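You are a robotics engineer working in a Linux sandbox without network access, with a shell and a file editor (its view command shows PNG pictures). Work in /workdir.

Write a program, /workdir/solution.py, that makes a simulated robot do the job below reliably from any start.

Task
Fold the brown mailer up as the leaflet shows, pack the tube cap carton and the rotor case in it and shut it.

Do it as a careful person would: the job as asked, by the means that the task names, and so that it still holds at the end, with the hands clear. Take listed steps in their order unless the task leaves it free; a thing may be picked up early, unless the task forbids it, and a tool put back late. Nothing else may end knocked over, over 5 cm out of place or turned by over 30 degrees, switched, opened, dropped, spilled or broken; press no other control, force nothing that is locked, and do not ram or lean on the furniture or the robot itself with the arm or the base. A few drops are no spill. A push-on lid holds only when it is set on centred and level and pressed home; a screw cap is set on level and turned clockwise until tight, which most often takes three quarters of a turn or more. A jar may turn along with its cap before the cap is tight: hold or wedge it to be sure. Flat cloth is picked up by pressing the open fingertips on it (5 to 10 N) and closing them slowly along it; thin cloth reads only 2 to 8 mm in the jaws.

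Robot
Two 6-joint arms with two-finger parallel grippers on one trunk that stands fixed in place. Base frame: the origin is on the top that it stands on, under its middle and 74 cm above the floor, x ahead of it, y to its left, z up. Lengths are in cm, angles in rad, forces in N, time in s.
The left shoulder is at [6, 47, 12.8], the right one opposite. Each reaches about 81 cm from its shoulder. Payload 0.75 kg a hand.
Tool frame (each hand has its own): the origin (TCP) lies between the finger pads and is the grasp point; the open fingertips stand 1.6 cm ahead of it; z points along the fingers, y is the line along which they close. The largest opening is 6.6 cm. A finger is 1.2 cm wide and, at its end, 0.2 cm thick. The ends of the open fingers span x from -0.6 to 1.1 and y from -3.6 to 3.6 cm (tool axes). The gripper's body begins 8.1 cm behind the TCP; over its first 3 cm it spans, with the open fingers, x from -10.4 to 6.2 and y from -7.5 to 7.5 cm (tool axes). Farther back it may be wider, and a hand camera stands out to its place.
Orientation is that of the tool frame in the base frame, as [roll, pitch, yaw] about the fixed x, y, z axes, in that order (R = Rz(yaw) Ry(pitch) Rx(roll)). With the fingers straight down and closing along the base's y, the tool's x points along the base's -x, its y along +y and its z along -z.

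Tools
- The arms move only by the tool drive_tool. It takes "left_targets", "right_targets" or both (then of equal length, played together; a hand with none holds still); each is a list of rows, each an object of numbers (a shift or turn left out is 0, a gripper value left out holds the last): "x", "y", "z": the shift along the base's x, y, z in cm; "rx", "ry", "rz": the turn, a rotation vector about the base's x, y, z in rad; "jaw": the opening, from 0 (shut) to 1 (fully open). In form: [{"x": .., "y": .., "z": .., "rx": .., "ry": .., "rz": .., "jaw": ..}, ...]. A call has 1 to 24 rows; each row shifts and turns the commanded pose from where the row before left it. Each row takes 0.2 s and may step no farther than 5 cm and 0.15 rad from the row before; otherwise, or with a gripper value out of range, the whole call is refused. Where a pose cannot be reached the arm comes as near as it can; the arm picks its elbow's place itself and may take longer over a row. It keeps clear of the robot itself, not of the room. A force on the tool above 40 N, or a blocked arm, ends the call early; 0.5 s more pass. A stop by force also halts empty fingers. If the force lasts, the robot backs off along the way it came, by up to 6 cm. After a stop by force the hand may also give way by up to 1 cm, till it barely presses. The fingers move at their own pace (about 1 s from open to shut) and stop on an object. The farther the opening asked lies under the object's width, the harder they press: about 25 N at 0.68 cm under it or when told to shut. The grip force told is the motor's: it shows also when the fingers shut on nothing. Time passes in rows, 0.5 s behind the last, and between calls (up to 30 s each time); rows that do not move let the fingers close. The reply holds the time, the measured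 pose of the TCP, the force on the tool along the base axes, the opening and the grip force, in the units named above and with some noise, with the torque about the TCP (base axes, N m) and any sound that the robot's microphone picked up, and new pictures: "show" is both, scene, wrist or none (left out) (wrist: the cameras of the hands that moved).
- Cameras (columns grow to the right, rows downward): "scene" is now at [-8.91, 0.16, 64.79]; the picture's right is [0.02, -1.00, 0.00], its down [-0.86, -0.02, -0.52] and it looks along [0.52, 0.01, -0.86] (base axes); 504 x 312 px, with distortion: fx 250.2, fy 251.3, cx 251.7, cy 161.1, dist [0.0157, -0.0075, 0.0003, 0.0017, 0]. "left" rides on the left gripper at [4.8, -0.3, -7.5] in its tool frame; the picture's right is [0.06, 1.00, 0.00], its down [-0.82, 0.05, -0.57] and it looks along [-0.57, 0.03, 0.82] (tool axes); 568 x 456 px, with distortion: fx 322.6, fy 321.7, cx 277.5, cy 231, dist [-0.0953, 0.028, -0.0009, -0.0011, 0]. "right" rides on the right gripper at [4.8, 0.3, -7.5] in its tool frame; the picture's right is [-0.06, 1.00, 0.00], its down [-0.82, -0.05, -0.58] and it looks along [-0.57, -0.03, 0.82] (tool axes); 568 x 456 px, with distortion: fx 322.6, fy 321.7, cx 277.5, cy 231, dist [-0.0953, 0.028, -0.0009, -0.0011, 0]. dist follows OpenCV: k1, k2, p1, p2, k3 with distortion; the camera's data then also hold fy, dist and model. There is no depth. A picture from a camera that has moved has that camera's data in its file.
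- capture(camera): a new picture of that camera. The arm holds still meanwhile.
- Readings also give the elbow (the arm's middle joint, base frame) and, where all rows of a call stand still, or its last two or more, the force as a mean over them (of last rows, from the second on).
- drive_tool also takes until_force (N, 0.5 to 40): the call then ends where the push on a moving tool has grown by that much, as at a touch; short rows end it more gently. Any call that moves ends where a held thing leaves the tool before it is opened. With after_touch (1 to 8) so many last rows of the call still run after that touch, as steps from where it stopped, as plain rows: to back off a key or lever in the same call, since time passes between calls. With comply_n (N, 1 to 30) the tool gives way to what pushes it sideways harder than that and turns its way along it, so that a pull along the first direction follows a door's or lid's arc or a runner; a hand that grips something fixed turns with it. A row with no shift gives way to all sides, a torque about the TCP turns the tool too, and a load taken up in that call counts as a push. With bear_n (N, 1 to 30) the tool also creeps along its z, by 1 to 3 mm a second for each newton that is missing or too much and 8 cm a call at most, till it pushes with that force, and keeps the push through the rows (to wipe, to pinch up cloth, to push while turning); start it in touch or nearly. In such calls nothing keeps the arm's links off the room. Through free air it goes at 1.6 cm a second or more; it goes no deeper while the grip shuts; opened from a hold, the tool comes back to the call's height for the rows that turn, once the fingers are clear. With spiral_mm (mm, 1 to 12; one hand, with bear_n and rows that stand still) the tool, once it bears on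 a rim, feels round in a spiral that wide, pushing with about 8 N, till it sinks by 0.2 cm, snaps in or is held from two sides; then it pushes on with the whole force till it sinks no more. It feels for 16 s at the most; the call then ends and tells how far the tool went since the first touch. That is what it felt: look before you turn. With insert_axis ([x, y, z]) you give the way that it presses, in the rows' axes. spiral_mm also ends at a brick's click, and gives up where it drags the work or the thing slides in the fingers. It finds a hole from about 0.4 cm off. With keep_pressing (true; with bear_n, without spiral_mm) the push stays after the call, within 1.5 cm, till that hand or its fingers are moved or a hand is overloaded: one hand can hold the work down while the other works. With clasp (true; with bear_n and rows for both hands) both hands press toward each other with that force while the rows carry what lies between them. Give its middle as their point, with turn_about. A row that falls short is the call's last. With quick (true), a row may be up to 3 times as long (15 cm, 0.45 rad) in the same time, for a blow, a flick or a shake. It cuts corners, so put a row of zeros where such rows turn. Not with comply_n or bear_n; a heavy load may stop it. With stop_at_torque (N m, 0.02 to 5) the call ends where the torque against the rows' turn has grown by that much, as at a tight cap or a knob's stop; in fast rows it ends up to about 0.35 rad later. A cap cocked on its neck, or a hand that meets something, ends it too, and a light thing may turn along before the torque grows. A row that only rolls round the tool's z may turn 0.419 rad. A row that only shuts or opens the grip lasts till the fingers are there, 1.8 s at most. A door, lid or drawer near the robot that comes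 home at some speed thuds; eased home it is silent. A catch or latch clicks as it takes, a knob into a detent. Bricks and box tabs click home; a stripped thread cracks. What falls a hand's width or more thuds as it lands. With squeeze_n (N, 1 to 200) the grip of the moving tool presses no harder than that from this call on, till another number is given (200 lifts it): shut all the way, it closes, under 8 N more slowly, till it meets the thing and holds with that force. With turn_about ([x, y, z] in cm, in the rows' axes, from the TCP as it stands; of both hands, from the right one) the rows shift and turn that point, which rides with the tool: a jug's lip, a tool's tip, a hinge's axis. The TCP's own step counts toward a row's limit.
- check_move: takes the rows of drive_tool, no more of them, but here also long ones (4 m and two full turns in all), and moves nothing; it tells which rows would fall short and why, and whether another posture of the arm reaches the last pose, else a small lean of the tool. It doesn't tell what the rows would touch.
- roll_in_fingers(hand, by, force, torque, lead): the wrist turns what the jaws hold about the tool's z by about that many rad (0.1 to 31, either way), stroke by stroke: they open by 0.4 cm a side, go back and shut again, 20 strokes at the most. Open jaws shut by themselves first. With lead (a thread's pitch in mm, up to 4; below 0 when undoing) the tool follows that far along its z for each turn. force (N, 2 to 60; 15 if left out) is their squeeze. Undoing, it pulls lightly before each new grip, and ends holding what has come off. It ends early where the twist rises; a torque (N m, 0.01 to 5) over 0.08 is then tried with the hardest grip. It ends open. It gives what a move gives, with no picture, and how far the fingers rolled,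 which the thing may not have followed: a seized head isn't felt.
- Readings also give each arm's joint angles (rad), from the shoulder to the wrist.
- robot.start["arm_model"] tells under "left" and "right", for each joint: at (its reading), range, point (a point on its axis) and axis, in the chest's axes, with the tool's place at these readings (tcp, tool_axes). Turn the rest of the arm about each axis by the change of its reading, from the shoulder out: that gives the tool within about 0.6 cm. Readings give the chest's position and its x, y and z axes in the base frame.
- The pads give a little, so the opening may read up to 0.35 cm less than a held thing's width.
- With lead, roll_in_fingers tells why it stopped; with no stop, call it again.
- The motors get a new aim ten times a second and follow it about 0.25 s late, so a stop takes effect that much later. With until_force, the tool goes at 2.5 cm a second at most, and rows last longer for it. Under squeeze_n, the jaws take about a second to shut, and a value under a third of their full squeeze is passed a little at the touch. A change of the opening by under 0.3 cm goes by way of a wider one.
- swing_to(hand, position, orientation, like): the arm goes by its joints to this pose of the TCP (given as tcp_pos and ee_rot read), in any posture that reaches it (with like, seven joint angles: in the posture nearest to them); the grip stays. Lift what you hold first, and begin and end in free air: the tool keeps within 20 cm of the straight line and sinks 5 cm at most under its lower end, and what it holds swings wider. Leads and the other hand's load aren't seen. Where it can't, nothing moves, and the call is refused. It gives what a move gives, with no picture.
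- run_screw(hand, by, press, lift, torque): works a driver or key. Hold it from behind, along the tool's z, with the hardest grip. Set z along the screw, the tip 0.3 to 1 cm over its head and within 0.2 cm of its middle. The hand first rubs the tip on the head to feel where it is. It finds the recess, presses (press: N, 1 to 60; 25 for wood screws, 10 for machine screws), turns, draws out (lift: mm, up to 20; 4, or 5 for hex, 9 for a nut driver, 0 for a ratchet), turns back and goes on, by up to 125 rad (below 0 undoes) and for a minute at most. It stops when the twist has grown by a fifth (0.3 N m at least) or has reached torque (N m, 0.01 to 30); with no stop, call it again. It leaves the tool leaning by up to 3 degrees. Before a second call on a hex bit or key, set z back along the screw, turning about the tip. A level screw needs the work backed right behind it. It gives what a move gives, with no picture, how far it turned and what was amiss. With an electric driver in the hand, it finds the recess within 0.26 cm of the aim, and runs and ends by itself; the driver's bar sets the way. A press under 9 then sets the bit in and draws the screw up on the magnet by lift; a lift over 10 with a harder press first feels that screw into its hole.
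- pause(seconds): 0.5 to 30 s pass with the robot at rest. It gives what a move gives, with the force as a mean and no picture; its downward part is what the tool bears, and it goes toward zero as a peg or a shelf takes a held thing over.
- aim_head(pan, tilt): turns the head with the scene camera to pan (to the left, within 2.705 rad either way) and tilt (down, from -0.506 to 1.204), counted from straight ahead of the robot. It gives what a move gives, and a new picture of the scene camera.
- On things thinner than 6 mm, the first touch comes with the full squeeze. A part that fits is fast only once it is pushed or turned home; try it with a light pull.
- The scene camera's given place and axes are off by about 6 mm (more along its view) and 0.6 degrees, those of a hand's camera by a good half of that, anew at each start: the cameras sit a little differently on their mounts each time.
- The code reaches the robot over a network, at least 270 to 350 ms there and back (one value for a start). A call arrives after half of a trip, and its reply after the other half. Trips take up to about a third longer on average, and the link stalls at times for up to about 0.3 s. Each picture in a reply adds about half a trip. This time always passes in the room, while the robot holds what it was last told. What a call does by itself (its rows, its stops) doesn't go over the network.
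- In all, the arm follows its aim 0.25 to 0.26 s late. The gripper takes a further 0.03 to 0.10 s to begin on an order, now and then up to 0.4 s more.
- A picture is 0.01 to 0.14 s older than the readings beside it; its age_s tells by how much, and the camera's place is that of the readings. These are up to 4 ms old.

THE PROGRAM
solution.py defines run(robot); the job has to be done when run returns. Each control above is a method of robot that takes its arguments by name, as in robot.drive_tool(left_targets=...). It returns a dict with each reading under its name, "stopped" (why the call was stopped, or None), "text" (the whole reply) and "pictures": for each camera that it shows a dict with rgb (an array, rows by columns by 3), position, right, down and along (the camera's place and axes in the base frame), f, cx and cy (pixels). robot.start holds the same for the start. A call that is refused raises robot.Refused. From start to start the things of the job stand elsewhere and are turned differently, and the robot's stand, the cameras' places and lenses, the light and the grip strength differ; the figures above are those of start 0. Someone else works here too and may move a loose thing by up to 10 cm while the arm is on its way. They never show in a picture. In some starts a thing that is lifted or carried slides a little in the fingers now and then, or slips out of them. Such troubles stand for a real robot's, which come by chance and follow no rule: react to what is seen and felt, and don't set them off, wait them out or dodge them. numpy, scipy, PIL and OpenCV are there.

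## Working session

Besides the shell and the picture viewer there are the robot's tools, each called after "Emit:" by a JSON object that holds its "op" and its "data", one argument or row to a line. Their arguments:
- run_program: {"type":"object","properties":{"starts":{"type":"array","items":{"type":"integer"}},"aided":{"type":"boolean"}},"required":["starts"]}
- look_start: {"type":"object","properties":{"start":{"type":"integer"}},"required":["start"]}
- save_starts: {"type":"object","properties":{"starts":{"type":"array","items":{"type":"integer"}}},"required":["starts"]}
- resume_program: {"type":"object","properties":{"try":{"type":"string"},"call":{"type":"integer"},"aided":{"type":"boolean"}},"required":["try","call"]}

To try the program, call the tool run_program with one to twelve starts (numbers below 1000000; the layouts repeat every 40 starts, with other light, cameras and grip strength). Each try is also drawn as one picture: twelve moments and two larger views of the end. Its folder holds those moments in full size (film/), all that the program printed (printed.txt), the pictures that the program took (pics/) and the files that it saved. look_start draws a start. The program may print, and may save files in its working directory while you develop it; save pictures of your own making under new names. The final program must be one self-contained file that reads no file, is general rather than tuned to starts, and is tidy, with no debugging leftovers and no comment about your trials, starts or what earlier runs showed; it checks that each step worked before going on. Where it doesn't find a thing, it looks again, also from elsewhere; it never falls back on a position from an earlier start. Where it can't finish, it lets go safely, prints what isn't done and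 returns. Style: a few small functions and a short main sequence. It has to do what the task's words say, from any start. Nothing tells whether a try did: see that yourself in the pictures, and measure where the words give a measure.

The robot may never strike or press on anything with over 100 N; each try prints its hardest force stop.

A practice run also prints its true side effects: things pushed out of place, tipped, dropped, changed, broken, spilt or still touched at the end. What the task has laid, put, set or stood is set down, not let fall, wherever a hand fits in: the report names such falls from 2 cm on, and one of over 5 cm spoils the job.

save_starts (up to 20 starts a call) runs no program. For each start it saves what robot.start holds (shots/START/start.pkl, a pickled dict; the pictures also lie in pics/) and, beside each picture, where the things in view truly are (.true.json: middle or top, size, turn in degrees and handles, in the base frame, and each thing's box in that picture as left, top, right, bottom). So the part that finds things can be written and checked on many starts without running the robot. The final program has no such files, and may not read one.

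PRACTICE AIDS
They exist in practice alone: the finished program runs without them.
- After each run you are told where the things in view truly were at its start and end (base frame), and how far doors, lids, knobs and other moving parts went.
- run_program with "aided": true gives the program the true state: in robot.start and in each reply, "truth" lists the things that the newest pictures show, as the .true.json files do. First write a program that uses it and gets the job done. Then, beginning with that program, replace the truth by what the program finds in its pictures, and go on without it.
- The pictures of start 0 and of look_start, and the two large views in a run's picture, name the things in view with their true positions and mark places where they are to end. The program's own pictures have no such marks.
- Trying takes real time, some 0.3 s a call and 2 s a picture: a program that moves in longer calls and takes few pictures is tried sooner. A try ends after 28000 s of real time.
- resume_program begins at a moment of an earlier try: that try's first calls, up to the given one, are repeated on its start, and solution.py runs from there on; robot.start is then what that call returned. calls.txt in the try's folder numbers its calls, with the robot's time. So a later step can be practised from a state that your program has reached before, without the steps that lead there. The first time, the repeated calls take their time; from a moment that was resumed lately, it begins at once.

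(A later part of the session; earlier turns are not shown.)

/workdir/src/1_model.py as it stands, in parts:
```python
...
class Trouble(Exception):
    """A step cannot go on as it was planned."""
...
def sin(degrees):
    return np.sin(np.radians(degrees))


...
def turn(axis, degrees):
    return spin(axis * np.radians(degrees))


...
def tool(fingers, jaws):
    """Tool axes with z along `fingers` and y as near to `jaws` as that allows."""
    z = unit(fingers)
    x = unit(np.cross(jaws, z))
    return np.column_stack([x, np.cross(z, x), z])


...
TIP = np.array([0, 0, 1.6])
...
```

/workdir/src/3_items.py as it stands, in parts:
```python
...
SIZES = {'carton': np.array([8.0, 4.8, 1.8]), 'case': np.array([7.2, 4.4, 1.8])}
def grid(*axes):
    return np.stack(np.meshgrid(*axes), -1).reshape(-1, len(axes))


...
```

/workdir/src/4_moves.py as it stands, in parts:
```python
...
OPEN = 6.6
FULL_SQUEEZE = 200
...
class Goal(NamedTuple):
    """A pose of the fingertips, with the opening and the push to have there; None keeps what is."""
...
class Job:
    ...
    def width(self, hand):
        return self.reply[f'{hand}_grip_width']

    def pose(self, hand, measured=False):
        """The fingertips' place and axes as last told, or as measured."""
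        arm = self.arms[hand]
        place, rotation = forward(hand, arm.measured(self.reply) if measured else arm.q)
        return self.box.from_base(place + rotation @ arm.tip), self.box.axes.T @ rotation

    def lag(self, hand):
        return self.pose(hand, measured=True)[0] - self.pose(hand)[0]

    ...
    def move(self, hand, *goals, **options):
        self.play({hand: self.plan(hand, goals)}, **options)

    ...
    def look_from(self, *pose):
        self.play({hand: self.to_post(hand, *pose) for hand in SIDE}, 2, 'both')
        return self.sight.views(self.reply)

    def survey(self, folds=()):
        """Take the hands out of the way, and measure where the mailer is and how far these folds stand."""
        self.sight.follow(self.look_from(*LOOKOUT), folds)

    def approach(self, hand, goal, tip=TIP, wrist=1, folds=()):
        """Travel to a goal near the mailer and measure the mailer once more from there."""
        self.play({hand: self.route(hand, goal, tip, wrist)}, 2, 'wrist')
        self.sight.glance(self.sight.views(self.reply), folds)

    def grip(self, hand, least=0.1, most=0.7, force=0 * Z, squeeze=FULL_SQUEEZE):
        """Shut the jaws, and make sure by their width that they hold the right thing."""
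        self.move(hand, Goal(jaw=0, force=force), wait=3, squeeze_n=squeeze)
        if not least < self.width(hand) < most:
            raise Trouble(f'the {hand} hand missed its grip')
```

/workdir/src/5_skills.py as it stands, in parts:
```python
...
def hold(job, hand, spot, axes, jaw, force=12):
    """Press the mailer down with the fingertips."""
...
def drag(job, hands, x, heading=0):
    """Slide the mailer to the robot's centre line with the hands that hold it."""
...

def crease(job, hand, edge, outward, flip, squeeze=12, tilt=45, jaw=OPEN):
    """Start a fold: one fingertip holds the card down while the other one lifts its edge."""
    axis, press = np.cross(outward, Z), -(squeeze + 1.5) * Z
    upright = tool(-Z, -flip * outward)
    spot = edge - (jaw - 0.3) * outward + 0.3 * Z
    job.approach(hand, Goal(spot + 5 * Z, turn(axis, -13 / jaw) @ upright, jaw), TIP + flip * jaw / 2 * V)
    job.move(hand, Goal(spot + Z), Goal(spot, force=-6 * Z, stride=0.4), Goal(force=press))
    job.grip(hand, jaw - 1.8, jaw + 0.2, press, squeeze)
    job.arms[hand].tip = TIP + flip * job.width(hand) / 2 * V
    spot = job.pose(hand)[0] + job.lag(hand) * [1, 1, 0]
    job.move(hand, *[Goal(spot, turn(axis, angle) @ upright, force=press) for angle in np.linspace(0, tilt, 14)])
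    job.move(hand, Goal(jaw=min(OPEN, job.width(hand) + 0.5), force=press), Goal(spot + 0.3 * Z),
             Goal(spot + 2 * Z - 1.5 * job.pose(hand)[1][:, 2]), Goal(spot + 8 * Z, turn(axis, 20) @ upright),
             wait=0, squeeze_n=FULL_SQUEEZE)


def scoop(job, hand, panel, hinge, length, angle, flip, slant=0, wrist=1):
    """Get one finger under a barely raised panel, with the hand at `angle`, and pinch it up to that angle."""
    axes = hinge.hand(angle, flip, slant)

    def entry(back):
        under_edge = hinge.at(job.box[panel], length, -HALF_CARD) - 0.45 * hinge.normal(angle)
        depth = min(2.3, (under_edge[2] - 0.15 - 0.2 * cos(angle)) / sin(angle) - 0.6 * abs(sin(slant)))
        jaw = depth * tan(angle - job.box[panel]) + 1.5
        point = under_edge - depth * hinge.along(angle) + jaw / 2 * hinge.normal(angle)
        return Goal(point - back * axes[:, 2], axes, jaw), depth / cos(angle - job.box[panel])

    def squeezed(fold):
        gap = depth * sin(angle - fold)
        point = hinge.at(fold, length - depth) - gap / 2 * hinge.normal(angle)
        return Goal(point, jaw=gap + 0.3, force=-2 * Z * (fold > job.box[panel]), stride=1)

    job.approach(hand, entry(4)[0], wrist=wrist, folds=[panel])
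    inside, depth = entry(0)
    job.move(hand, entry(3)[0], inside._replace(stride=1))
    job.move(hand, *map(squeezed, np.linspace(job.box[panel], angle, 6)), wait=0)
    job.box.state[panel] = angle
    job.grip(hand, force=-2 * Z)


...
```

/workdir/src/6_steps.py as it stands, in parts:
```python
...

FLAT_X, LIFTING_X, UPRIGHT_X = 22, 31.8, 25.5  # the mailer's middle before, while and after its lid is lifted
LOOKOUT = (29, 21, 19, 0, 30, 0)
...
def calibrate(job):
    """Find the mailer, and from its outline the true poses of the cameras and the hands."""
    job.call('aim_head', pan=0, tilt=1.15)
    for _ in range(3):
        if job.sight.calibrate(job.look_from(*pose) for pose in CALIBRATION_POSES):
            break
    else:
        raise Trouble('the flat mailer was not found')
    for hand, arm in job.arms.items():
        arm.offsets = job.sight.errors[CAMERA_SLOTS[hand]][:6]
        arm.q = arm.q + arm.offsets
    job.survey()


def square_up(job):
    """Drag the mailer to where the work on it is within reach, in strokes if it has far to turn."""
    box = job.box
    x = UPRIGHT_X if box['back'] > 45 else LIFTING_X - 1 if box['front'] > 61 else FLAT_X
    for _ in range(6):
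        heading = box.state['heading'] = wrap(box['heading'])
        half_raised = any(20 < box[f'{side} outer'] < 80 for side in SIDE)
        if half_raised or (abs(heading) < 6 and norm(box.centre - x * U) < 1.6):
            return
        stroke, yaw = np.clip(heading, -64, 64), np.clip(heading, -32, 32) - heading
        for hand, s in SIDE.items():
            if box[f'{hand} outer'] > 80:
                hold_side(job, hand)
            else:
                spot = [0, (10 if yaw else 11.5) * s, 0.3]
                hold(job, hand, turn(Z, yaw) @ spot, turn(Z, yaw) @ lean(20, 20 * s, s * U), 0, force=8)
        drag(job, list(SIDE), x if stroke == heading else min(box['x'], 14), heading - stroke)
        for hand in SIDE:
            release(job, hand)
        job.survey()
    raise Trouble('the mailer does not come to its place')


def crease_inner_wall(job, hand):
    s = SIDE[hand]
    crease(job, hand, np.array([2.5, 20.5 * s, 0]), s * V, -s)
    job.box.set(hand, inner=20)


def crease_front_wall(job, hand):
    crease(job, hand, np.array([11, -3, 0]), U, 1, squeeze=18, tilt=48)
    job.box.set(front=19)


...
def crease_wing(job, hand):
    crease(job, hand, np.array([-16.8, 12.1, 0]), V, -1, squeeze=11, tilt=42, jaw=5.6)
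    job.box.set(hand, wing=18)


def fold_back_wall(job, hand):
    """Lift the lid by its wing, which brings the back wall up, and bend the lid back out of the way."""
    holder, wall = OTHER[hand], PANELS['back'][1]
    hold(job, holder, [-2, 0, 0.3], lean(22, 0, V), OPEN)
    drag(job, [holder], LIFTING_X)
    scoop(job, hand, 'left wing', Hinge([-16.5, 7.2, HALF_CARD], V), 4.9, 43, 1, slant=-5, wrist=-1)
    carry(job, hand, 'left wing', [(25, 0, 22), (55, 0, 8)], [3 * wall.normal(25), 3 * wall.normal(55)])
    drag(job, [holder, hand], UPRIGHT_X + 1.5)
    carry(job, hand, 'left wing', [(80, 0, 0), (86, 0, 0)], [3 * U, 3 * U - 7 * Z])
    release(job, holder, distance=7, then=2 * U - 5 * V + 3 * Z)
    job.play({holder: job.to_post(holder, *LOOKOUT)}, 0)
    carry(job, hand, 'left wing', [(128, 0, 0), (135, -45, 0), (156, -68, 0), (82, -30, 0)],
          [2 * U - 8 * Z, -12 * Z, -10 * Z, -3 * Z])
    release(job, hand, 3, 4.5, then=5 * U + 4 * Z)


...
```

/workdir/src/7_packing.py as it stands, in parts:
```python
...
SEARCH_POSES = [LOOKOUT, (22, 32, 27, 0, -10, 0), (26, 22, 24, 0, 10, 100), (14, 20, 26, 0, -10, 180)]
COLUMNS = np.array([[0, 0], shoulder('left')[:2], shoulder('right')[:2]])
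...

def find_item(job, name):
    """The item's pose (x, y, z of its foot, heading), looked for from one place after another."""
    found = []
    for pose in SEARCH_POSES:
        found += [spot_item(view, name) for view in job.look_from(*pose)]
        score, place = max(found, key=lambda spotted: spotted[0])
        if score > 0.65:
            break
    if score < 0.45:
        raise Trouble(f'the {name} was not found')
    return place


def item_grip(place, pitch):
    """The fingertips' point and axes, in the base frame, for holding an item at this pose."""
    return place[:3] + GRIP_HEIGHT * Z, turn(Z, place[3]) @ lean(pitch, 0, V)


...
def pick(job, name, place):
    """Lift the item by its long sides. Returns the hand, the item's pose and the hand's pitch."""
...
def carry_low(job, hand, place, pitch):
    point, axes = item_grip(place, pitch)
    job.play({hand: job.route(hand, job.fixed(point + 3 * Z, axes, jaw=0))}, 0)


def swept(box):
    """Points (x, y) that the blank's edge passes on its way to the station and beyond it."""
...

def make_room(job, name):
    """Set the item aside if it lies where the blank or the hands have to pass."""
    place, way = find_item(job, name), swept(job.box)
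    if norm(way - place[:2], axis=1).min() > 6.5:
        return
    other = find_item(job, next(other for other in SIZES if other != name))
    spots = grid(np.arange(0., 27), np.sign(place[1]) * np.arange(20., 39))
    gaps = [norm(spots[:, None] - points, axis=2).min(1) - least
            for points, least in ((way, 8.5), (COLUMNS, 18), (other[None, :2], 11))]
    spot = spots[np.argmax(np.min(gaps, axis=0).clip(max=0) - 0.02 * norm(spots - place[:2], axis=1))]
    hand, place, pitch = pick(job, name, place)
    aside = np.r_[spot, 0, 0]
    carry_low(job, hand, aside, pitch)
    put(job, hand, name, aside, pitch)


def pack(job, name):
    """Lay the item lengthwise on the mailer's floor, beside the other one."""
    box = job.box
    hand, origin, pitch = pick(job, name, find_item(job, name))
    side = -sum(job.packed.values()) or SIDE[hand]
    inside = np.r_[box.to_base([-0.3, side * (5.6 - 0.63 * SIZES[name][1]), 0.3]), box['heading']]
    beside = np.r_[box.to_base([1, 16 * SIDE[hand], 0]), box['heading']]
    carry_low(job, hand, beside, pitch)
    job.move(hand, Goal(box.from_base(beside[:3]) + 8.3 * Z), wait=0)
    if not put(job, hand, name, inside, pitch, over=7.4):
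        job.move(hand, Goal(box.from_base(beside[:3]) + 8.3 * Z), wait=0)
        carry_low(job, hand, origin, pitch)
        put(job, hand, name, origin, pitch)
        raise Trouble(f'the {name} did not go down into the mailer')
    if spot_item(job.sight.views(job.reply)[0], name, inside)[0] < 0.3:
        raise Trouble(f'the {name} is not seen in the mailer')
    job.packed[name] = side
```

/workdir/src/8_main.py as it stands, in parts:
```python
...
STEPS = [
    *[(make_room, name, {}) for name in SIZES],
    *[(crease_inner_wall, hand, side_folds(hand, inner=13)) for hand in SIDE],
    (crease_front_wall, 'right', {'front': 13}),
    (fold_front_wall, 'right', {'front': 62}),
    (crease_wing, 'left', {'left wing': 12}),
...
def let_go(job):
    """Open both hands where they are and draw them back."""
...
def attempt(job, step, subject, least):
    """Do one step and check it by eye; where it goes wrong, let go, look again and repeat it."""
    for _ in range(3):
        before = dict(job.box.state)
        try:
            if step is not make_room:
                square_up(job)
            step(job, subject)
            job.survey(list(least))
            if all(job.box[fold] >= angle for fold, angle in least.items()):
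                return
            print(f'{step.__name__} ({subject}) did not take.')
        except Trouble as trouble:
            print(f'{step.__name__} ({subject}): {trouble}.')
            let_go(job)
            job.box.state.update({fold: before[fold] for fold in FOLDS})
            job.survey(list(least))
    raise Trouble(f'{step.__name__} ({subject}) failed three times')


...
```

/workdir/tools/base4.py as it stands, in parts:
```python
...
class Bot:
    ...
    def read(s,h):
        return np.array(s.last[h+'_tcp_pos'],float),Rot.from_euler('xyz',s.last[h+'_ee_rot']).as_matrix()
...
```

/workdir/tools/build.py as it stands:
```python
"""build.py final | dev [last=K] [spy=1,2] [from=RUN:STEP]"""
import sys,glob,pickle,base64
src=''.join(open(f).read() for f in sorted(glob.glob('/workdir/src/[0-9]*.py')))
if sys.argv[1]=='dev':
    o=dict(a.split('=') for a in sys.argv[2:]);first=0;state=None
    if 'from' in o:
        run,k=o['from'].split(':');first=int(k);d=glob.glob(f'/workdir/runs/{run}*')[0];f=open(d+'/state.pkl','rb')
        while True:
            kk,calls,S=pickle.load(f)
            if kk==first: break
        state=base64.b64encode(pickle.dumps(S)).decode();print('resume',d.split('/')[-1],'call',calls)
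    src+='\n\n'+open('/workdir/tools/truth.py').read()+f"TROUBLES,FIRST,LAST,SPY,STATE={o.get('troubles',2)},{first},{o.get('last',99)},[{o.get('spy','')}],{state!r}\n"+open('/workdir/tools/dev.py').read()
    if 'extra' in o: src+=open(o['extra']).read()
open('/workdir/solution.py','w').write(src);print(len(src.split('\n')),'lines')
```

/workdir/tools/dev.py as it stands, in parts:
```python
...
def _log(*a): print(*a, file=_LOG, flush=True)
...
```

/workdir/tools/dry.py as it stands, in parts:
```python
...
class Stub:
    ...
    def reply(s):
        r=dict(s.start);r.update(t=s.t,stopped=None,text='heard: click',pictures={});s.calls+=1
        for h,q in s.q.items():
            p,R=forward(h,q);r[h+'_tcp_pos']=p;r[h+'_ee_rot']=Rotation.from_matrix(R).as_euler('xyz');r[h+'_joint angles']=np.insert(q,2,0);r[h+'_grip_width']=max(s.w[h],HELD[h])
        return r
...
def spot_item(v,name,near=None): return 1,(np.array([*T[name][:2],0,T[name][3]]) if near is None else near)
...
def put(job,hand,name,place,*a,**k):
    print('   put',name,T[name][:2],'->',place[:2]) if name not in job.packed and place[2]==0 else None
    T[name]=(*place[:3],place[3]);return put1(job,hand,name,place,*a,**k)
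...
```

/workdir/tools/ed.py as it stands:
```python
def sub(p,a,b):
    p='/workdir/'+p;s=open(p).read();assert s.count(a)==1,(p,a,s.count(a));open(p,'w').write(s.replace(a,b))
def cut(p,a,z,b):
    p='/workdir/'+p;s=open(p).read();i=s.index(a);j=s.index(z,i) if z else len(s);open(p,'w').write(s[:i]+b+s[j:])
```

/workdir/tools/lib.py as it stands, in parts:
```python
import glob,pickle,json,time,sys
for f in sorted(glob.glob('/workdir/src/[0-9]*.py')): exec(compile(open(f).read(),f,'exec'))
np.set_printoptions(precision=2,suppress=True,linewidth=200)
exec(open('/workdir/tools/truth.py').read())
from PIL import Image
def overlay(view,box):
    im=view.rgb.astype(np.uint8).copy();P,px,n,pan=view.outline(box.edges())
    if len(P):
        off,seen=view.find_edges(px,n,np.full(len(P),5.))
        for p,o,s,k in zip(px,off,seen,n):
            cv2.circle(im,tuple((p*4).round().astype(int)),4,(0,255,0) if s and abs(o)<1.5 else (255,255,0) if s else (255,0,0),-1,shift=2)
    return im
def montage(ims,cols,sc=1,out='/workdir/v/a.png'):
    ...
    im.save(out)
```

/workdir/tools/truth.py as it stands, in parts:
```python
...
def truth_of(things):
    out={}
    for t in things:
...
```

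```bash
cd /workdir && for d in runs/061* runs/062*; do echo "## $d"; grep -E "grip<crease" -A1 $d/log.txt | grep -v "^--" | sed -E 's/^[0-9]+ [0-9]+s //; s/crease<crease_//; s/grip<crease//; s/stopped.*/STOP/' | paste - - | cut -c1-200; done
```

```text
## runs/061_start15
 l[2.4 14.5 0.5] lag[-0.1 0.4 -0.1] F8 w5.40 	inner_wall l[2.2 15.5 0.4] lag[-0.1 -0.1 -0.1] F29 w5.37 
 r[2.3 -14.5 0.4] lag[-0.3 -0.4 -0.1] F8 w5.40 	inner_wall r[2. -15.5 0.4] lag[-0. 0.2 0. ] F28 w5.37 
 r[4.5 -3. 0.4] lag[0.1 -0.1 -0.1] F15 w5.62 	front_wall r[5.1 -3.2 0.3] lag[-0.3 0. 0.1] F32 w5.55 
 l[-16.8 7.2 0.3] lag[-0.1 0.4 -0. ] F9 w4.70 	wing l[-16.9 8.1 0.3] lag[-0. -0. -0.] F27 w4.66 
## runs/061_start19
 l[2.3 14.4 0.4] lag[-0.1 0.4 -0.1] F11 w5.58 	inner_wall l[2.2 15.2 0.4] lag[-0. -0.1 -0.1] F30 w5.40 
 r[2.5 -14.4 0.5] lag[-0.1 -0.5 -0.1] F9 w5.37 	inner_wall r[2.3 -15.5 0.4] lag[-0.1 0.1 -0. ] F27 w5.37 
 r[4.7 -3.1 0.3] lag[0.2 -0.1 0.1] F17 w4.77 	! crease_front_wall (right): the right hand missed its grip.
 r[4.5 -3.1 0.3] lag[0.8 -0.3 0.1] F3 w1.83 STOP	! crease_front_wall (right): STOP
## runs/061_start2
 l[2.3 14.5 0.5] lag[-0.2 0.5 -0.1] F10 w5.04 	inner_wall l[2. 15.7 0.4] lag[0. -0.3 0.4] F32 w4.93 
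 r[2.3 -14.5 0.5] lag[-0.2 -0.6 -0.1] F11 w4.96 	inner_wall r[2.1 -15.9 0.4] lag[0. 0.3 0.4] F33 w4.90 
 r[4.6 -2.9 0.5] lag[0.2 -0.2 -0.1] F13 w5.63 	front_wall r[5.2 -3.1 0.4] lag[-0.3 -0.2 -0. ] F27 w5.57 
 l[-16.9 7. 0.5] lag[0. 0.1 -0.1] F12 w4.70 	wing l[-16.9 7.5 0.5] lag[0. -0.2 0.1] F27 w4.68 
## runs/061_start25
 l[2.4 14.4 0.5] lag[-0. 0.7 -0.1] F10 w3.56 	! crease_inner_wall (left): the left hand missed its grip.
## runs/061_start37
 l[2.3 14.4 0.3] lag[-0.1 0.1 -0.1] F12 w6.05 	inner_wall l[2.2 14.8 0.3] lag[-0. -0.2 -0.2] F26 w5.76 
 r[2.3 -14.4 0.3] lag[-0.1 -0.2 -0.1] F12 w5.82 	inner_wall r[2.2 -15. 0.3] lag[0. 0.1 -0.1] F25 w5.50 
 r[4.7 -3.1 0.3] lag[0.2 -0.2 -0.1] F16 w4.99 	front_wall r[5.7 -3.2 0.2] lag[-1.4 -0.2 -1.6] F16 w0.00 
 r[4.6 -3. 0.3] lag[-0.1 -0.1 -0.2] F14 w5.70 	front_wall r[5. -3.1 0.3] lag[-0.1 -0.1 0.2] F30 w5.02 
## runs/061_start8
 l[2.5 14.4 0.5] lag[-0.1 0.5 -0.1] F11 w5.38 	inner_wall l[2.4 15.5 0.5] lag[-0. -0.2 -0. ] F28 w5.35 
 r[2.4 -14.3 0.4] lag[-0.1 -0. -0.1] F12 w5.97 	inner_wall r[2.3 -14.7 0.4] lag[-0. 0.1 -0.2] F28 w5.71 
 r[4.8 -3.1 0.3] lag[-0.1 -0.1 -0.2] F15 w5.71 	front_wall r[5.1 -3.1 0.3] lag[-0.3 -0.1 -0. ] F28 w5.54 
 l[-16.7 7. 0.4] lag[0. -0. -0.1] F15 w5.12 	wing l[-16.7 7.2 0.4] lag[-0. -0.3 -0.1] F28 w4.88 
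## runs/062_start12
 l[2.5 14.2 0.3] lag[-0.2 0. 0. ] F21 w6.21 rot[0.2 0.2 -0.4] 	inner_wall l[2.3 14.4 0.3] lag[0. -0.2 0. ] F29 w5.82 rot[-0.9 0.6 0.2] 
 r[2.5 -14.2 0.3] lag[0. -0. -0.] F23 w6.07 rot[-0. -0.1 -0.1] 	inner_wall r[2.5 -14.5 0.3] lag[-0.1 0.1 -0.1] F26 w5.77 rot[0.7 0.4 -0.2] 
 r[4.7 -3. 0.3] lag[-0.2 -0.1 -0.1] F29 w6.12 rot[-0.4 -0.5 0.7] 	front_wall r[4.8 -3.1 0.3] lag[0.2 -0.2 -0. ] F6 w5.91 rot[-0.5 48.5 0.3] STOP
 r[4.7 -3. 0.3] lag[-0.2 -0. -0. ] F25 w6.33 rot[-0.2 -0.2 0.7] 	front_wall r[4.6 -3. 0.3] lag[-1.4 -0.5 -2.2] F11 w0.00 rot[-0.6 3.7 -0.5] 
 r[4.7 -3. 0.3] lag[-0.2 -0.1 -0.1] F31 w6.37 rot[-0.4 -0.3 0.8] 	front_wall r[4.6 -3.1 0.3] lag[-1.3 -0.5 -2.2] F9 w0.00 rot[-0.6 3.6 -0.3] 
## runs/062_start19
 l[2.5 14.2 0.3] lag[-0.2 0.1 -0. ] F22 w6.15 rot[0.4 0.3 -0.1] 	inner_wall l[2.3 14.5 0.3] lag[-0. -0.1 -0.1] F28 w5.79 rot[-0.9 0.4 0. ] 
 r[2.5 -14.2 0.3] lag[-0.1 -0. 0. ] F22 w6.18 rot[-0.2 0.1 -0. ] 	inner_wall r[2.4 -14.4 0.3] lag[-0.1 0. -0.1] F28 w5.76 rot[0.8 0.6 -0.1] 
 r[4.7 -3. 0.3] lag[-0.2 -0.1 -0. ] F29 w6.21 rot[-0.1 -0.3 0.7] 	front_wall r[4.7 -3.1 0.3] lag[-1. -0.5 -2.1] F12 w0.00 rot[-0.3 3.5 -1. ] 
 r[4.7 -3. 0.3] lag[-0.2 -0.1 -0. ] F29 w6.21 rot[-0.4 -0.3 0.8] 	front_wall r[4.7 -3.1 0.3] lag[-0.8 -0.5 -2.1] F10 w0.00 rot[-0.7 3.7 -1.5] 
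 r[4.7 -3. 0.3] lag[-0.3 -0. -0. ] F29 w6.36 rot[-0.2 -0.1 0.9] 	front_wall r[4.5 -3. 0.3] lag[-0.8 -0.8 -2.2] F9 w0.00 rot[-1. 3.6 -1.5] 
## runs/062_start21
 l[2.5 14.2 0.3] lag[-0.1 -0.1 -0.1] F18 w6.05 rot[0. 0.1 -0.2] 	inner_wall l[2.4 14.4 0.3] lag[0. -0.2 -0.1] F27 w5.74 rot[-0.5 0.6 0.1] 
 r[2.5 -14.2 0.3] lag[-0.1 -0.1 0. ] F22 w5.77 rot[-0.1 0.1 0.1] 	inner_wall r[2.4 -14.7 0.3] lag[0. 0.1 0.1] F30 w5.49 rot[0.9 0.4 0. ] 
 r[4.7 -3. 0.3] lag[-0.2 -0.1 0. ] F30 w6.40 rot[-0.4 -0.3 1. ] 	front_wall r[4.6 -3.1 0.3] lag[-1.5 -0.4 -2.2] F10 w0.00 rot[-0.6 3.6 -0.2] 
 r[4.7 -3. 0.3] lag[-0.2 -0.1 0. ] F29 w6.33 rot[-0.3 -0.2 1.1] 	front_wall r[4.6 -3.1 0.3] lag[-1.5 -0.3 -2.2] F12 w0.00 rot[-0.6 3.4 -0.2] 
 r[4.7 -3. 0.3] lag[-0.3 0. 0. ] F30 w6.40 rot[-0.2 -0.2 0.9] 	front_wall r[4.5 -3. 0.3] lag[-1.6 -0.2 -2.1] F11 w0.00 rot[-0.6 3.6 -0.2] 
## runs/062_start25
 l[2.5 14.2 0.3] lag[-0.2 -0. 0.1] F23 w6.04 rot[0. 0. -0.4] 	inner_wall l[2.3 14.5 0.3] lag[0. -0.1 0.1] F29 w5.74 rot[-1.2 0.3 0. ] 
 r[2.5 -14.2 0.3] lag[-0.3 -0.2 -0.1] F22 w5.98 rot[-0.2 0.2 0.3] 	inner_wall r[2.2 -14.7 0.3] lag[0.1 0. -0.1] F30 w5.39 rot[0.8 0.6 0. ] 
 r[4.7 -3. 0.3] lag[-0.3 -0. -0. ] F28 w6.39 rot[-0.1 -0.2 0.9] 	front_wall r[4.6 -3. 0.3] lag[-0.7 -0.8 -2.3] F7 w0.00 rot[-1.2 3.5 -1.3] 
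 r[4.7 -3. 0.3] lag[-0.3 -0.1 -0.1] F29 w6.51 rot[-0.4 -0.1 0.7] 	front_wall r[4.5 -3.1 0.3] lag[-1. -0.7 -2.3] F9 w0.00 rot[-1.1 3.8 -0.8] 
 r[4.7 -3. 0.3] lag[-0.3 0.1 -0.1] F31 w6.54 rot[0. -0.2 0.7] 	front_wall r[4.4 -2.9 0.3] lag[-0.7 -0.9 -2.2] F9 w0.00 rot[-1.1 3.6 -1.3] 
## runs/062_start3
 l[2.5 14.2 0.3] lag[-0.2 0.1 0. ] F23 w5.96 rot[0.1 0.2 -0. ] 	inner_wall l[2.3 14.6 0.3] lag[-0. -0.2 -0. ] F29 w5.63 rot[-0.7 0.2 0.1] 
 r[2.5 -14.2 0.3] lag[-0.1 -0. 0. ] F20 w5.92 rot[0. 0.4 0.1] 	inner_wall r[2.4 -14.6 0.3] lag[0.1 0. -0.1] F29 w5.51 rot[1. 0.3 -0.2] 
 r[4.7 -3. 0.3] lag[-0.1 -0.2 -0.1] F29 w6.32 rot[-0.8 -0.3 0.8] 	front_wall r[4.7 -3.2 0.3] lag[-0.7 -0.8 -2.2] F9 w0.00 rot[-0.6 3.6 -1.2] 
 r[4.7 -3. 0.3] lag[-0.2 -0. -0.1] F29 w6.41 rot[-0.2 -0.3 0.6] 	front_wall r[4.6 -3. 0.3] lag[-0.8 -0.8 -2.3] F9 w0.00 rot[-0.8 3.5 -1.6] 
 r[4.7 -3. 0.3] lag[-0.2 -0.2 -0.1] F30 w6.48 rot[-0.5 -0.3 0.9] 	front_wall r[4.6 -3.2 0.3] lag[-0.7 -0.9 -2.3] F8 w0.00 rot[-0.7 3.6 -1.7] 
## runs/062_start30
## runs/062_start36
 l[2.5 14.2 0.3] lag[-0.2 0.1 -0.1] F20 w6.05 rot[0.4 0.1 -0. ] 	inner_wall l[2.3 14.5 0.3] lag[-0.2 -0.5 -1.5] F4 w0.00 rot[-1.1 0.8 0. ] 
 l[2.5 14.2 0.3] lag[-0.1 0. -0.1] F22 w6.05 rot[0.3 0.1 -0.2] 	inner_wall l[2.4 14.5 0.3] lag[-0.1 -0.4 -1.4] F7 w0.00 rot[-1.3 0.6 0.1] 
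 l[2.5 14.2 0.3] lag[-0.2 -0. -0.1] F20 w6.02 rot[-0. 0.3 -0.5] 	inner_wall l[2.3 14.5 0.3] lag[0.2 -0. -0.2] F26 w5.34 rot[-0.6 0.8 0. ] 
 r[2.5 -14.2 0.3] lag[-0.3 -0.1 -0.1] F17 w6.11 rot[-0.3 0.4 0.4] 	inner_wall r[2.3 -14.5 0.3] lag[0.1 -0.1 -0.3] F25 w5.41 rot[0.9 0.6 -0. ] 
 r[4.7 -3. 0.3] lag[-0.2 -0. -0.2] F30 w6.30 rot[-0.3 -0.2 1. ] 	front_wall r[4.6 -3. 0.3] lag[-0.8 -0.9 -2.3] F9 w0.00 rot[-1.2 3.7 -1. ] 
## runs/062_start37
 l[2.5 14.2 0.3] lag[-0.2 0. -0.1] F23 w6.02 rot[0.1 0.3 0. ] 	inner_wall l[2.3 14.5 0.3] lag[-0. -0.2 -0.2] F27 w5.73 rot[-0.6 0.6 -0.2] 
 r[2.5 -14.2 0.3] lag[-0.1 -0.1 -0.1] F16 w5.95 rot[-0.4 0.2 -0.2] 	inner_wall r[2.4 -14.6 0.3] lag[-0. 0.2 -0.1] F26 w5.66 rot[0.9 0.5 -0.1] 
 r[4.7 -3. 0.3] lag[-0.2 -0.1 -0.2] F29 w6.08 rot[-0.5 -0.3 0.8] 	front_wall r[4.8 -3.1 0.3] lag[-1.3 -0.5 -2.2] F9 w0.00 rot[-0.6 3.5 -0.5] 
 r[4.7 -3. 0.3] lag[-0.3 -0.1 -0.2] F26 w6.21 rot[-0.5 -0.2 1. ] 	front_wall r[4.6 -3.1 0.3] lag[-1.4 -0.3 -2.2] F8 w0.00 rot[-0.5 3.8 -0.3] 
 r[4.7 -3. 0.3] lag[-0.2 -0.1 -0.2] F26 w6.24 rot[-0.5 -0.2 1. ] 	front_wall r[4.7 -3.1 0.3] lag[-0.2 -0.2 -0.2] F27 w5.60 rot[0.2 2.1 -0.4] 
 l[-16.8 6.8 0.3] lag[-0. 0.2 0.1] F19 w5.09 rot[0.4 -0. 0. ] 	wing l[-16.8 7.2 0.3] lag[0. -0.1 -0. ] F23 w4.83 rot[-0.6 0.3 -0.1] 
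```

```bash
cd /workdir && cat > /tmp/e.py <<'EOF'
exec(open('/workdir/tools/ed.py').read())
cut('src/5_skills.py','def crease(','def scoop(','''def crease(job, hand, edge, outward, length, flip, tilt=45):
    """Start a fold: one fingertip holds the card down at the crease while the other one lifts its edge."""
    jaw, press = length + 0.3, -14 * Z
    spot = edge - (jaw - 0.7) * outward + jaw * sin(5) * Z

    def tilted(angle):
        return turn(np.cross(outward, Z), angle) @ tool(-Z, -flip * outward)

    job.approach(hand, Goal(spot + 5 * Z, tilted(-5), jaw), TIP + flip * jaw / 2 * V)
    job.move(hand, Goal(spot + 0.7 * Z), Goal(spot, force=-3 * Z, stride=0.3),
             Goal(spot - 1.1 * outward, force=-3 * Z - 2 * outward, stride=0.3))
    spot = job.pose(hand, measured=True)[0] * [1, 1, 0] + 0.3 * Z
    job.move(hand, Goal(spot, tilted(-1.5), force=-5 * Z), Goal(force=press), wait=0)
    job.grip(hand, length - 1, jaw + 0.2, press, 18)
    job.move(hand, *[Goal(spot, tilted(angle), force=press) for angle in np.r_[-1:3:0.7, 4:tilt + 1:4]])
    job.move(hand, Goal(jaw=jaw, force=press), Goal(spot + 0.3 * Z), Goal(spot + 2 * Z - 1.5 * tilted(tilt)[:, 2]),
             Goal(spot + 8 * Z, tilted(20)), wait=0, squeeze_n=FULL_SQUEEZE)


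''')
sub('src/6_steps.py',"np.array([2.5, 20.5 * s, 0]), s * V, -s)","np.array([2.5, 20.5 * s, 0]), s * V, 5.58, -s, 44)")
sub('src/6_steps.py',"np.array([11, -3, 0]), U, 1, squeeze=18, tilt=48)","np.array([11, -3, 0]), U, 5.84, 1, 48)")
sub('src/6_steps.py',"V, -1, squeeze=11, tilt=42, jaw=5.6)","V, 4.9, -1, 40)")
sub('src/5_skills.py',"length, flip, tilt=45)","length, flip, tilt)")
sub('src/6_steps.py',"= 22, 31.8, 25.5","= 22, 31.9, 25.5")
sub('src/6_steps.py',"    x = UPRIGHT_X if box['back'] > 45 else LIFTING_X - 1 if box['front'] > 61 else FLAT_X\n","    x, slack = (UPRIGHT_X, 1.6) if box['back'] > 45 else (LIFTING_X, 0.9) if box['front'] > 61 else (FLAT_X, 1.6)\n")
sub('src/6_steps.py',"(abs(heading) < 6 and norm(box.centre - x * U) < 1.6)","(abs(heading) < 6 and abs(box['x'] - x) < slack and abs(box['y']) < 1.6)")
sub('src/6_steps.py',"spot = [0, (10 if yaw else 11.5) * s, 0.3]","spot = [min(0, 29.5 - x), (10 if yaw else 11.5) * s, 0.3]")
sub('src/6_steps.py',"    drag(job, [holder], LIFTING_X)\n","")
sub('src/6_steps.py',"hold(job, holder, [-2, 0, 0.3]","hold(job, holder, [-1.9, 0, 0.3]")
EOF
python3 /tmp/e.py; cat tools/dry.py; cat > tools/x_crease.py <<'EOF'

def _probe(job, hand, edge, outward, length, flip, name, t0=-5, slide=1.1, t1=-1.5, P=14, N=18, extra=0.3, gap=0.7):
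    jaw, press = min(OPEN, length + extra), -P * Z
    spot = edge - (jaw - gap) * outward + max(0.3, jaw * sin(-t0)) * Z
    tilted = lambda a: turn(np.cross(outward, Z), a) @ tool(-Z, -flip * outward)
    job.approach(hand, Goal(spot + 5 * Z, tilted(t0), jaw), TIP + flip * jaw / 2 * V)
    job.move(hand, Goal(spot + 0.7 * Z), Goal(spot, force=-3 * Z, stride=0.3), *([Goal(spot - slide * outward, force=-3 * Z - 2 * outward, stride=0.3)] if slide else []))
    l0 = job.lag(hand)
    spot = job.pose(hand, measured=True)[0] * [1, 1, 0] + 0.3 * Z
    job.move(hand, Goal(spot, tilted(t1), force=-5 * Z), Goal(force=press), wait=0)
    job.move(hand, Goal(jaw=0, force=press), wait=3, squeeze_n=N); w0 = job.width(hand); f0 = norm(job.reply[hand + '_contact_force'])
    job.move(hand, *[Goal(spot, tilted(a), force=press) for a in np.r_[t1 + 0.5:3:0.7, 4, 7, 10]], show='wrist')
    T = truth_of(job.reply['truth']); w1 = job.width(hand)
    _log(f"PROBE {name} lag {l0.round(1)} w {w0:.2f} {w1:.2f} F {f0:.0f} {norm(job.reply[hand + '_contact_force']):.0f} wall {T.get('front')}")
    job.move(hand, Goal(spot + (0 if w1 > 4 else 1) * Z, tilted(0), force=-6 * Z * (w1 > 4)), Goal(jaw=OPEN, force=-3 * Z * (w1 > 4)), Goal(jaw=OPEN), Goal(spot + 4 * Z), wait=0, squeeze_n=FULL_SQUEEZE)
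_cf = crease_front_wall
def crease_front_wall(job, hand):
    if not _D.get('probed'):
        _D['probed'] = True
        for name, kw in (('push', {}), ('plain', dict(t0=-2, slide=0, t1=-2, extra=0.8, gap=0.3)), ('push25', dict(N=200)), ('push10', dict(P=10, N=14)),
                         ('plain25', dict(t0=-2, slide=0, t1=-2, extra=0.8, gap=0.3, N=200)), ('pushwide', dict(extra=0.7)), ('push', {})):
            try: _probe(job, hand, np.array([11, -3, 0]), U, 5.84, 1, name, **kw)
            except Trouble as t: _log('PROBE', name, t); let_go(job)
            job.survey(); square_up(job)
    _cf(job, hand)
STEPS[4] = (crease_front_wall, *STEPS[4][1:])
EOF
```

```text
"""kinematic dry run of src/*: dry.py [layout] [-v] [dx,dy,dheading offset from the station]"""
exec(open('/workdir/tools/lib.py').read())
from scipy.spatial import cKDTree
def hand_points(w):
    g=lambda x,y,z,n:np.stack(np.meshgrid(*[np.linspace(a,b,k) for (a,b),k in zip((x,y,z),n)]),-1).reshape(-1,3)
    f=np.array([(x*(.6+.29*d),s*(w/2+y*(.2+.36*d)),1.6-d) for d in np.arange(0,7.7,.5) for x in (-1,0,1) for y in (0,1) for s in (-1,1)])
    body=np.vstack([g((-3,3),(-7.5,7.5),(-11.1,-8.1),(5,11,3)),g((3,6.2),(-2.2,2.2),(-10.5,-7.5),(3,4,3)),g((-12,-3),(-2.5,2.5),(-15,-10),(7,4,4)),g((-3,3),(-3,3),(-22,-11),(3,3,6))])
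    return f,body
def panel_dist(box,name,X):
    R,t=box.place(name);L=(box.from_base(X)-t)@R;a=PANELS[name][2];d=np.roll(a,-1,0)-a
    r=L[:,None,:2]-a;k=np.clip((r*d).sum(-1)/(d*d).sum(-1),0,1);e=norm(r-k[...,None]*d,axis=-1).min(1)
    ins=(((a[:,1]>L[:,1,None])!=(a[:,1]+d[:,1]>L[:,1,None]))&(r[...,0]<d[:,0]*r[...,1]/(d[:,1]+1e-12))).sum(1)%2==1
    return np.hypot(np.where(ins,0,e),L[:,2]-.15)-.15
args=[a for a in sys.argv[1:] if a[0]!='-' or ',' in a];FAST='-f' in sys.argv
class Stub:
    class Refused(Exception): pass
    def __init__(s,start): s.start=start;s.t=0;s.calls=0;s.q={h:read_joints(start,h) for h in SIDE};s.w=dict.fromkeys(SIDE,6.6)
    def reply(s):
        r=dict(s.start);r.update(t=s.t,stopped=None,text='heard: click',pictures={});s.calls+=1
        for h,q in s.q.items():
            p,R=forward(h,q);r[h+'_tcp_pos']=p;r[h+'_ee_rot']=Rotation.from_matrix(R).as_euler('xyz');r[h+'_joint angles']=np.insert(q,2,0);r[h+'_grip_width']=max(s.w[h],HELD[h])
        return r
    def aim_head(s,**k): return s.reply()
    def swing_to(s,hand,position,orientation,like):
        q=np.delete(like,2);check({hand:[(x,0,s.w[hand]) for x in np.linspace(s.q[hand],q,20)]},'swing');s.q[hand]=q;s.t+=3;return s.reply()
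    def drive_tool(s,**kw):
        for h in SIDE:
            if h+'_targets' in kw: n=len(kw[h+'_targets']);s.q[h]=JOB.arms[h].q;s.w[h]=JOB.arms[h].jaw
        s.t+=.2*n+.9;return s.reply()
HELD=dict.fromkeys(SIDE,.25);PREV={}
def pts(h,q,w):
    p,R=forward(h,q);return [x@R.T+p for x in hand_points(max(w,HELD[h]))]
def check(plans,tag=''):
    global PREV
    A0,A1=PREV or dict(JOB.box.state),dict(JOB.box.state);PREV=A1;g=Mailer();names=[];f=sys._getframe(1)
    while f:
        if f.f_code.co_name not in ('play','move','play2','attempt','run','<module>','call','swing_to','route','<dictcomp>','<genexpr>','grip2','one'): names.append(f'{f.f_code.co_name}:{f.f_lineno}')
        f=f.f_back
    if len(plans)==1 and A0!=A1 and not FAST:
        o=OTHER[list(plans)[0]];plans={**plans,o:[(stub.q[o],0,stub.w[o])]*len(plans[OTHER[o]])}
    for h,P in plans.items():
        m={};o=OTHER[h]
        for i,(q,F,w) in enumerate(P):
            k=(i+1)/len(P);g.state={n:A0[n]+(A1[n]-A0[n])*k for n in A1};fi,body=pts(h,q,w);W=np.vstack([fi,body])
            c={'table':body[:,2].min(),'post':np.hypot(*W.T[:2]).min()-4.5,'base':norm(W[:,:2]-shoulder(h)[:2],axis=1).min()-6,'q5':abs(q[4])*4.5+9*(tag=='swing'),'lim':10*min((q-LIMITS[:,0]).min(),(LIMITS[:,1]-q).min())}
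            if not FAST:
                qo,_,wo=plans[o][min(i,len(plans[o])-1)] if o in plans else (stub.q[o],0,stub.w[o])
                c['hand']=cKDTree(np.vstack(pts(o,qo,wo))).query(W)[0].min()-.5
                for n in PANELS:
                    if g.on(n,*PANELS[n][2].mean(0))[2]>.5:
                        c['B:'+short(n)]=panel_dist(g,n,body).min()
                        if tag or names[0][:4] in ('appr','look','carr') and 'carry:' not in names[0]: c['f:'+short(n)]=panel_dist(g,n,fi).min()
            for n,x in c.items(): m[n]=min(m.get(n,99),x)
        bad={n:round(float(x),1) for n,x in m.items() if x<1}
        if bad or '-v' in sys.argv: print(f'{stub.t:.0f}',tag,'<'.join(names[:3]),h[0],str(bad).replace("'",''))
play1=Job.play
def play2(job,plans,*a,**k): check(plans);return play1(job,plans,*a,**k)
Job.play=play2
def grip2(job,hand,least=.1,most=.7,*a,**k):
    job.move(hand,Goal(jaw=0),wait=3);HELD[hand]=most-.45;job.reply=stub.reply()
Job.grip=grip2
row1=Arm.row
def row2(arm,q,F,jaw):
    if jaw>HELD[arm.hand]: HELD[arm.hand]=.25
    return row1(arm,q,F,jaw)
Arm.row=row2
Sight.views=lambda s,r:[None]
Sight.follow=Sight.glance=lambda *a:None
def cal(s,shots): list(shots);s.errors=np.zeros(30);JOB.box.set(x=T['x'],y=T['y'],heading=T['heading']);return True
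Sight.calibrate=cal
def spot_item(v,name,near=None): return 1,(np.array([*T[name][:2],0,T[name][3]]) if near is None else near)
put1=put
def put(job,hand,name,place,*a,**k):
    print('   put',name,T[name][:2],'->',place[:2]) if name not in job.packed and place[2]==0 else None
    T[name]=(*place[:3],place[3]);return put1(job,hand,name,place,*a,**k)
init1=Job.__init__
def init2(job,r):
    global JOB;JOB=job;init1(job,r)
Job.__init__=init2
attempt1=attempt
def attempt(job,step,subject,least):
    if '-q' not in sys.argv: print('==',step.__name__,subject,f'{stub.t:.0f}s',stub.calls)
    if len(args)>1 and step is not make_room:
        globals()['square_up']=lambda j:None;job.box.set(**dict(zip(('x','y','heading'),np.array([UPRIGHT_X if job.box['back']>45 else LIFTING_X-1 if job.box['front']>61 else FLAT_X,0,0])+eval(args[1]))))
    if '-s' in sys.argv and step is crease_front_wall: raise SystemExit
    attempt1(job,step,subject,least)
for L in (eval(f'[{args[0]}]') if args else [37]):
    start=pickle.load(open(f'/workdir/shots/{L}/start.pkl','rb'));T={}
    for c in ('left','right','scene'): T.update(truth_of(json.load(open(f'/workdir/shots/{L}/pics/000_{c}.true.json'))['things']))
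    stub=Stub(start);PREV={};print('layout',L)
    try: run(stub)
    except SystemExit: pass
    if '-q' not in sys.argv: print(f'{stub.t:.0f}s',stub.calls,'calls')
```

```bash
cd /workdir && cat > /tmp/e.py <<'EOF'
exec(open('/workdir/tools/ed.py').read())
sub('src/6_steps.py',"min(0, 29.5 - x)","min(0, 29.5 - max(x, box['x']))")
cut('src/7_packing.py','def find_item(','def item_grip(','''def find_items(job, *names):
    """These items' poses (x, y, z of the foot, heading), looked for from one place after another."""
    best = dict.fromkeys(names, (0, None))
    for pose in SEARCH_POSES:
        for view in job.look_from(*pose):
            best = {name: max(best[name], spot_item(view, name), key=lambda found: found[0]) for name in names}
        if all(score > 0.65 for score, _ in best.values()):
            break
    for name, (score, _) in best.items():
        if score < 0.45:
            raise Trouble(f'the {name} was not found')
    return [place for _, place in best.values()]


''')
cut('src/7_packing.py','def make_room(','def pack(','''def make_room(job):
    """Set aside the items that lie where the blank or the hands have to pass."""
    places, way = find_items(job, *SIZES), swept(job.box)
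    for i, name in enumerate(SIZES):
        place, other = places[i], places[1 - i]
        if norm(way - place[:2], axis=1).min() < 6.5:
            spots = grid(np.arange(0., 27), np.sign(place[1]) * np.arange(20., 39))
            gaps = [norm(spots[:, None] - points, axis=2).min(1) - least
                    for points, least in ((way, 8.5), (COLUMNS, 18), (other[None, :2], 11))]
            best = np.argmax(np.min(gaps, axis=0).clip(max=0) - 0.02 * norm(spots - place[:2], axis=1))
            hand, _, pitch = pick(job, name, place)
            places[i] = np.r_[spots[best], 0, 0]
            carry_low(job, hand, places[i], pitch)
            put(job, hand, name, places[i], pitch)
            job.survey()


''')
sub('src/7_packing.py',"pick(job, name, find_item(job, name))","pick(job, name, *find_items(job, name))")
sub('src/8_main.py',"    *[(make_room, name, {}) for name in SIZES],\n","")
sub('src/8_main.py',"""            if step is not make_room:
                square_up(job)
""","""            if job.box['back'] < 45:
                make_room(job)
            square_up(job)
""")
sub('src/8_main.py',"for _ in range(3):\n        before","for _ in range(4):\n        before")
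sub('src/8_main.py',"failed three times","failed four times")
sub('tools/dry.py',"if len(args)>1 and step is not make_room:","if len(args)>1:")
sub('tools/dry.py',"LIFTING_X-1 if","LIFTING_X if")
sub('tools/dry.py',"globals()['square_up']=lambda j:None;","globals()['square_up']=globals()['make_room']=lambda j:None;")
sub('tools/x_crease.py',"STEPS[4] = (crease_front_wall, *STEPS[4][1:])","STEPS[2] = (crease_front_wall, *STEPS[2][1:])")
EOF
python3 /tmp/e.py; time python3 tools/dry.py 37 | cut -c1-170 | tail -70
```

```text
layout 37
== crease_inner_wall left 41s 12
== crease_inner_wall right 86s 30
== crease_front_wall right 111s 39
== fold_front_wall right 133s 48
== crease_wing left 162s 59
== fold_back_wall left 208s 77
237  carry:118<fold_back_wall:78 r {B:lid: 1.0}
239  release:22<fold_back_wall:79 r {B:lid: 1.0}
246  carry:118<fold_back_wall:81 l {B:Linn: 0.3}
== fold_ears left 261s 97
272  carry:118<fold_ears:93 l {hand: 0.6, B:lid: 0.5}
272  carry:118<fold_ears:93 r {hand: 0.6}
== fold_ears right 330s 119
340  carry:118<fold_ears:93 r {hand: 0.6, B:lid: 0.5}
340  carry:118<fold_ears:93 l {hand: 0.6}
== raise_side left 398s 141
429  carry:118<raise_side:115 l {B:Linn: 0.5}
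== roll_side left 445s 160
469  latch:189<roll_side:175 l {hand: 0.2}
472  release:22<latch:193<roll_side:175 l {hand: 0.3}
== raise_side right 481s 172
512  carry:118<raise_side:115 r {B:Rinn: 0.5}
== roll_side right 528s 191
== fold_flap left 561s 202
== fold_wing left 596s 218
621  fold_wing:224 l {B:Lwin: 1.0}
== fold_wing right 639s 237
641  pinch:101<hold_front:134<fold_wing:217 l {B:Lwin: 0.7}
643  pinch:102<hold_front:134<fold_wing:217 l {B:Lwin: 0.7}
644  carry:118<hold_front:135<fold_wing:217 l {B:Lwin: 0.7}
652  carry:118<fold_wing:220 l {B:Lwin: 0.7}
663  fold_wing:224 r {B:Rwin: 1.0}
671  release:22<fold_wing:227 l {B:Lwin: 0.7}
674  release:22<fold_wing:228 l {B:Lwin: 0.7}
== pack carton 682s 256
== pack case 710s 268
== shut_lid right 738s 280
The mailer is folded, packed and shut.
779s 291 calls
real	0m19.751s
user	0m19.214s
sys	0m0.116s
```

```bash
cd /workdir && python3 tools/build.py dev troubles=3 last=3 extra=tools/x_crease.py
```

```text
1464 lines
```

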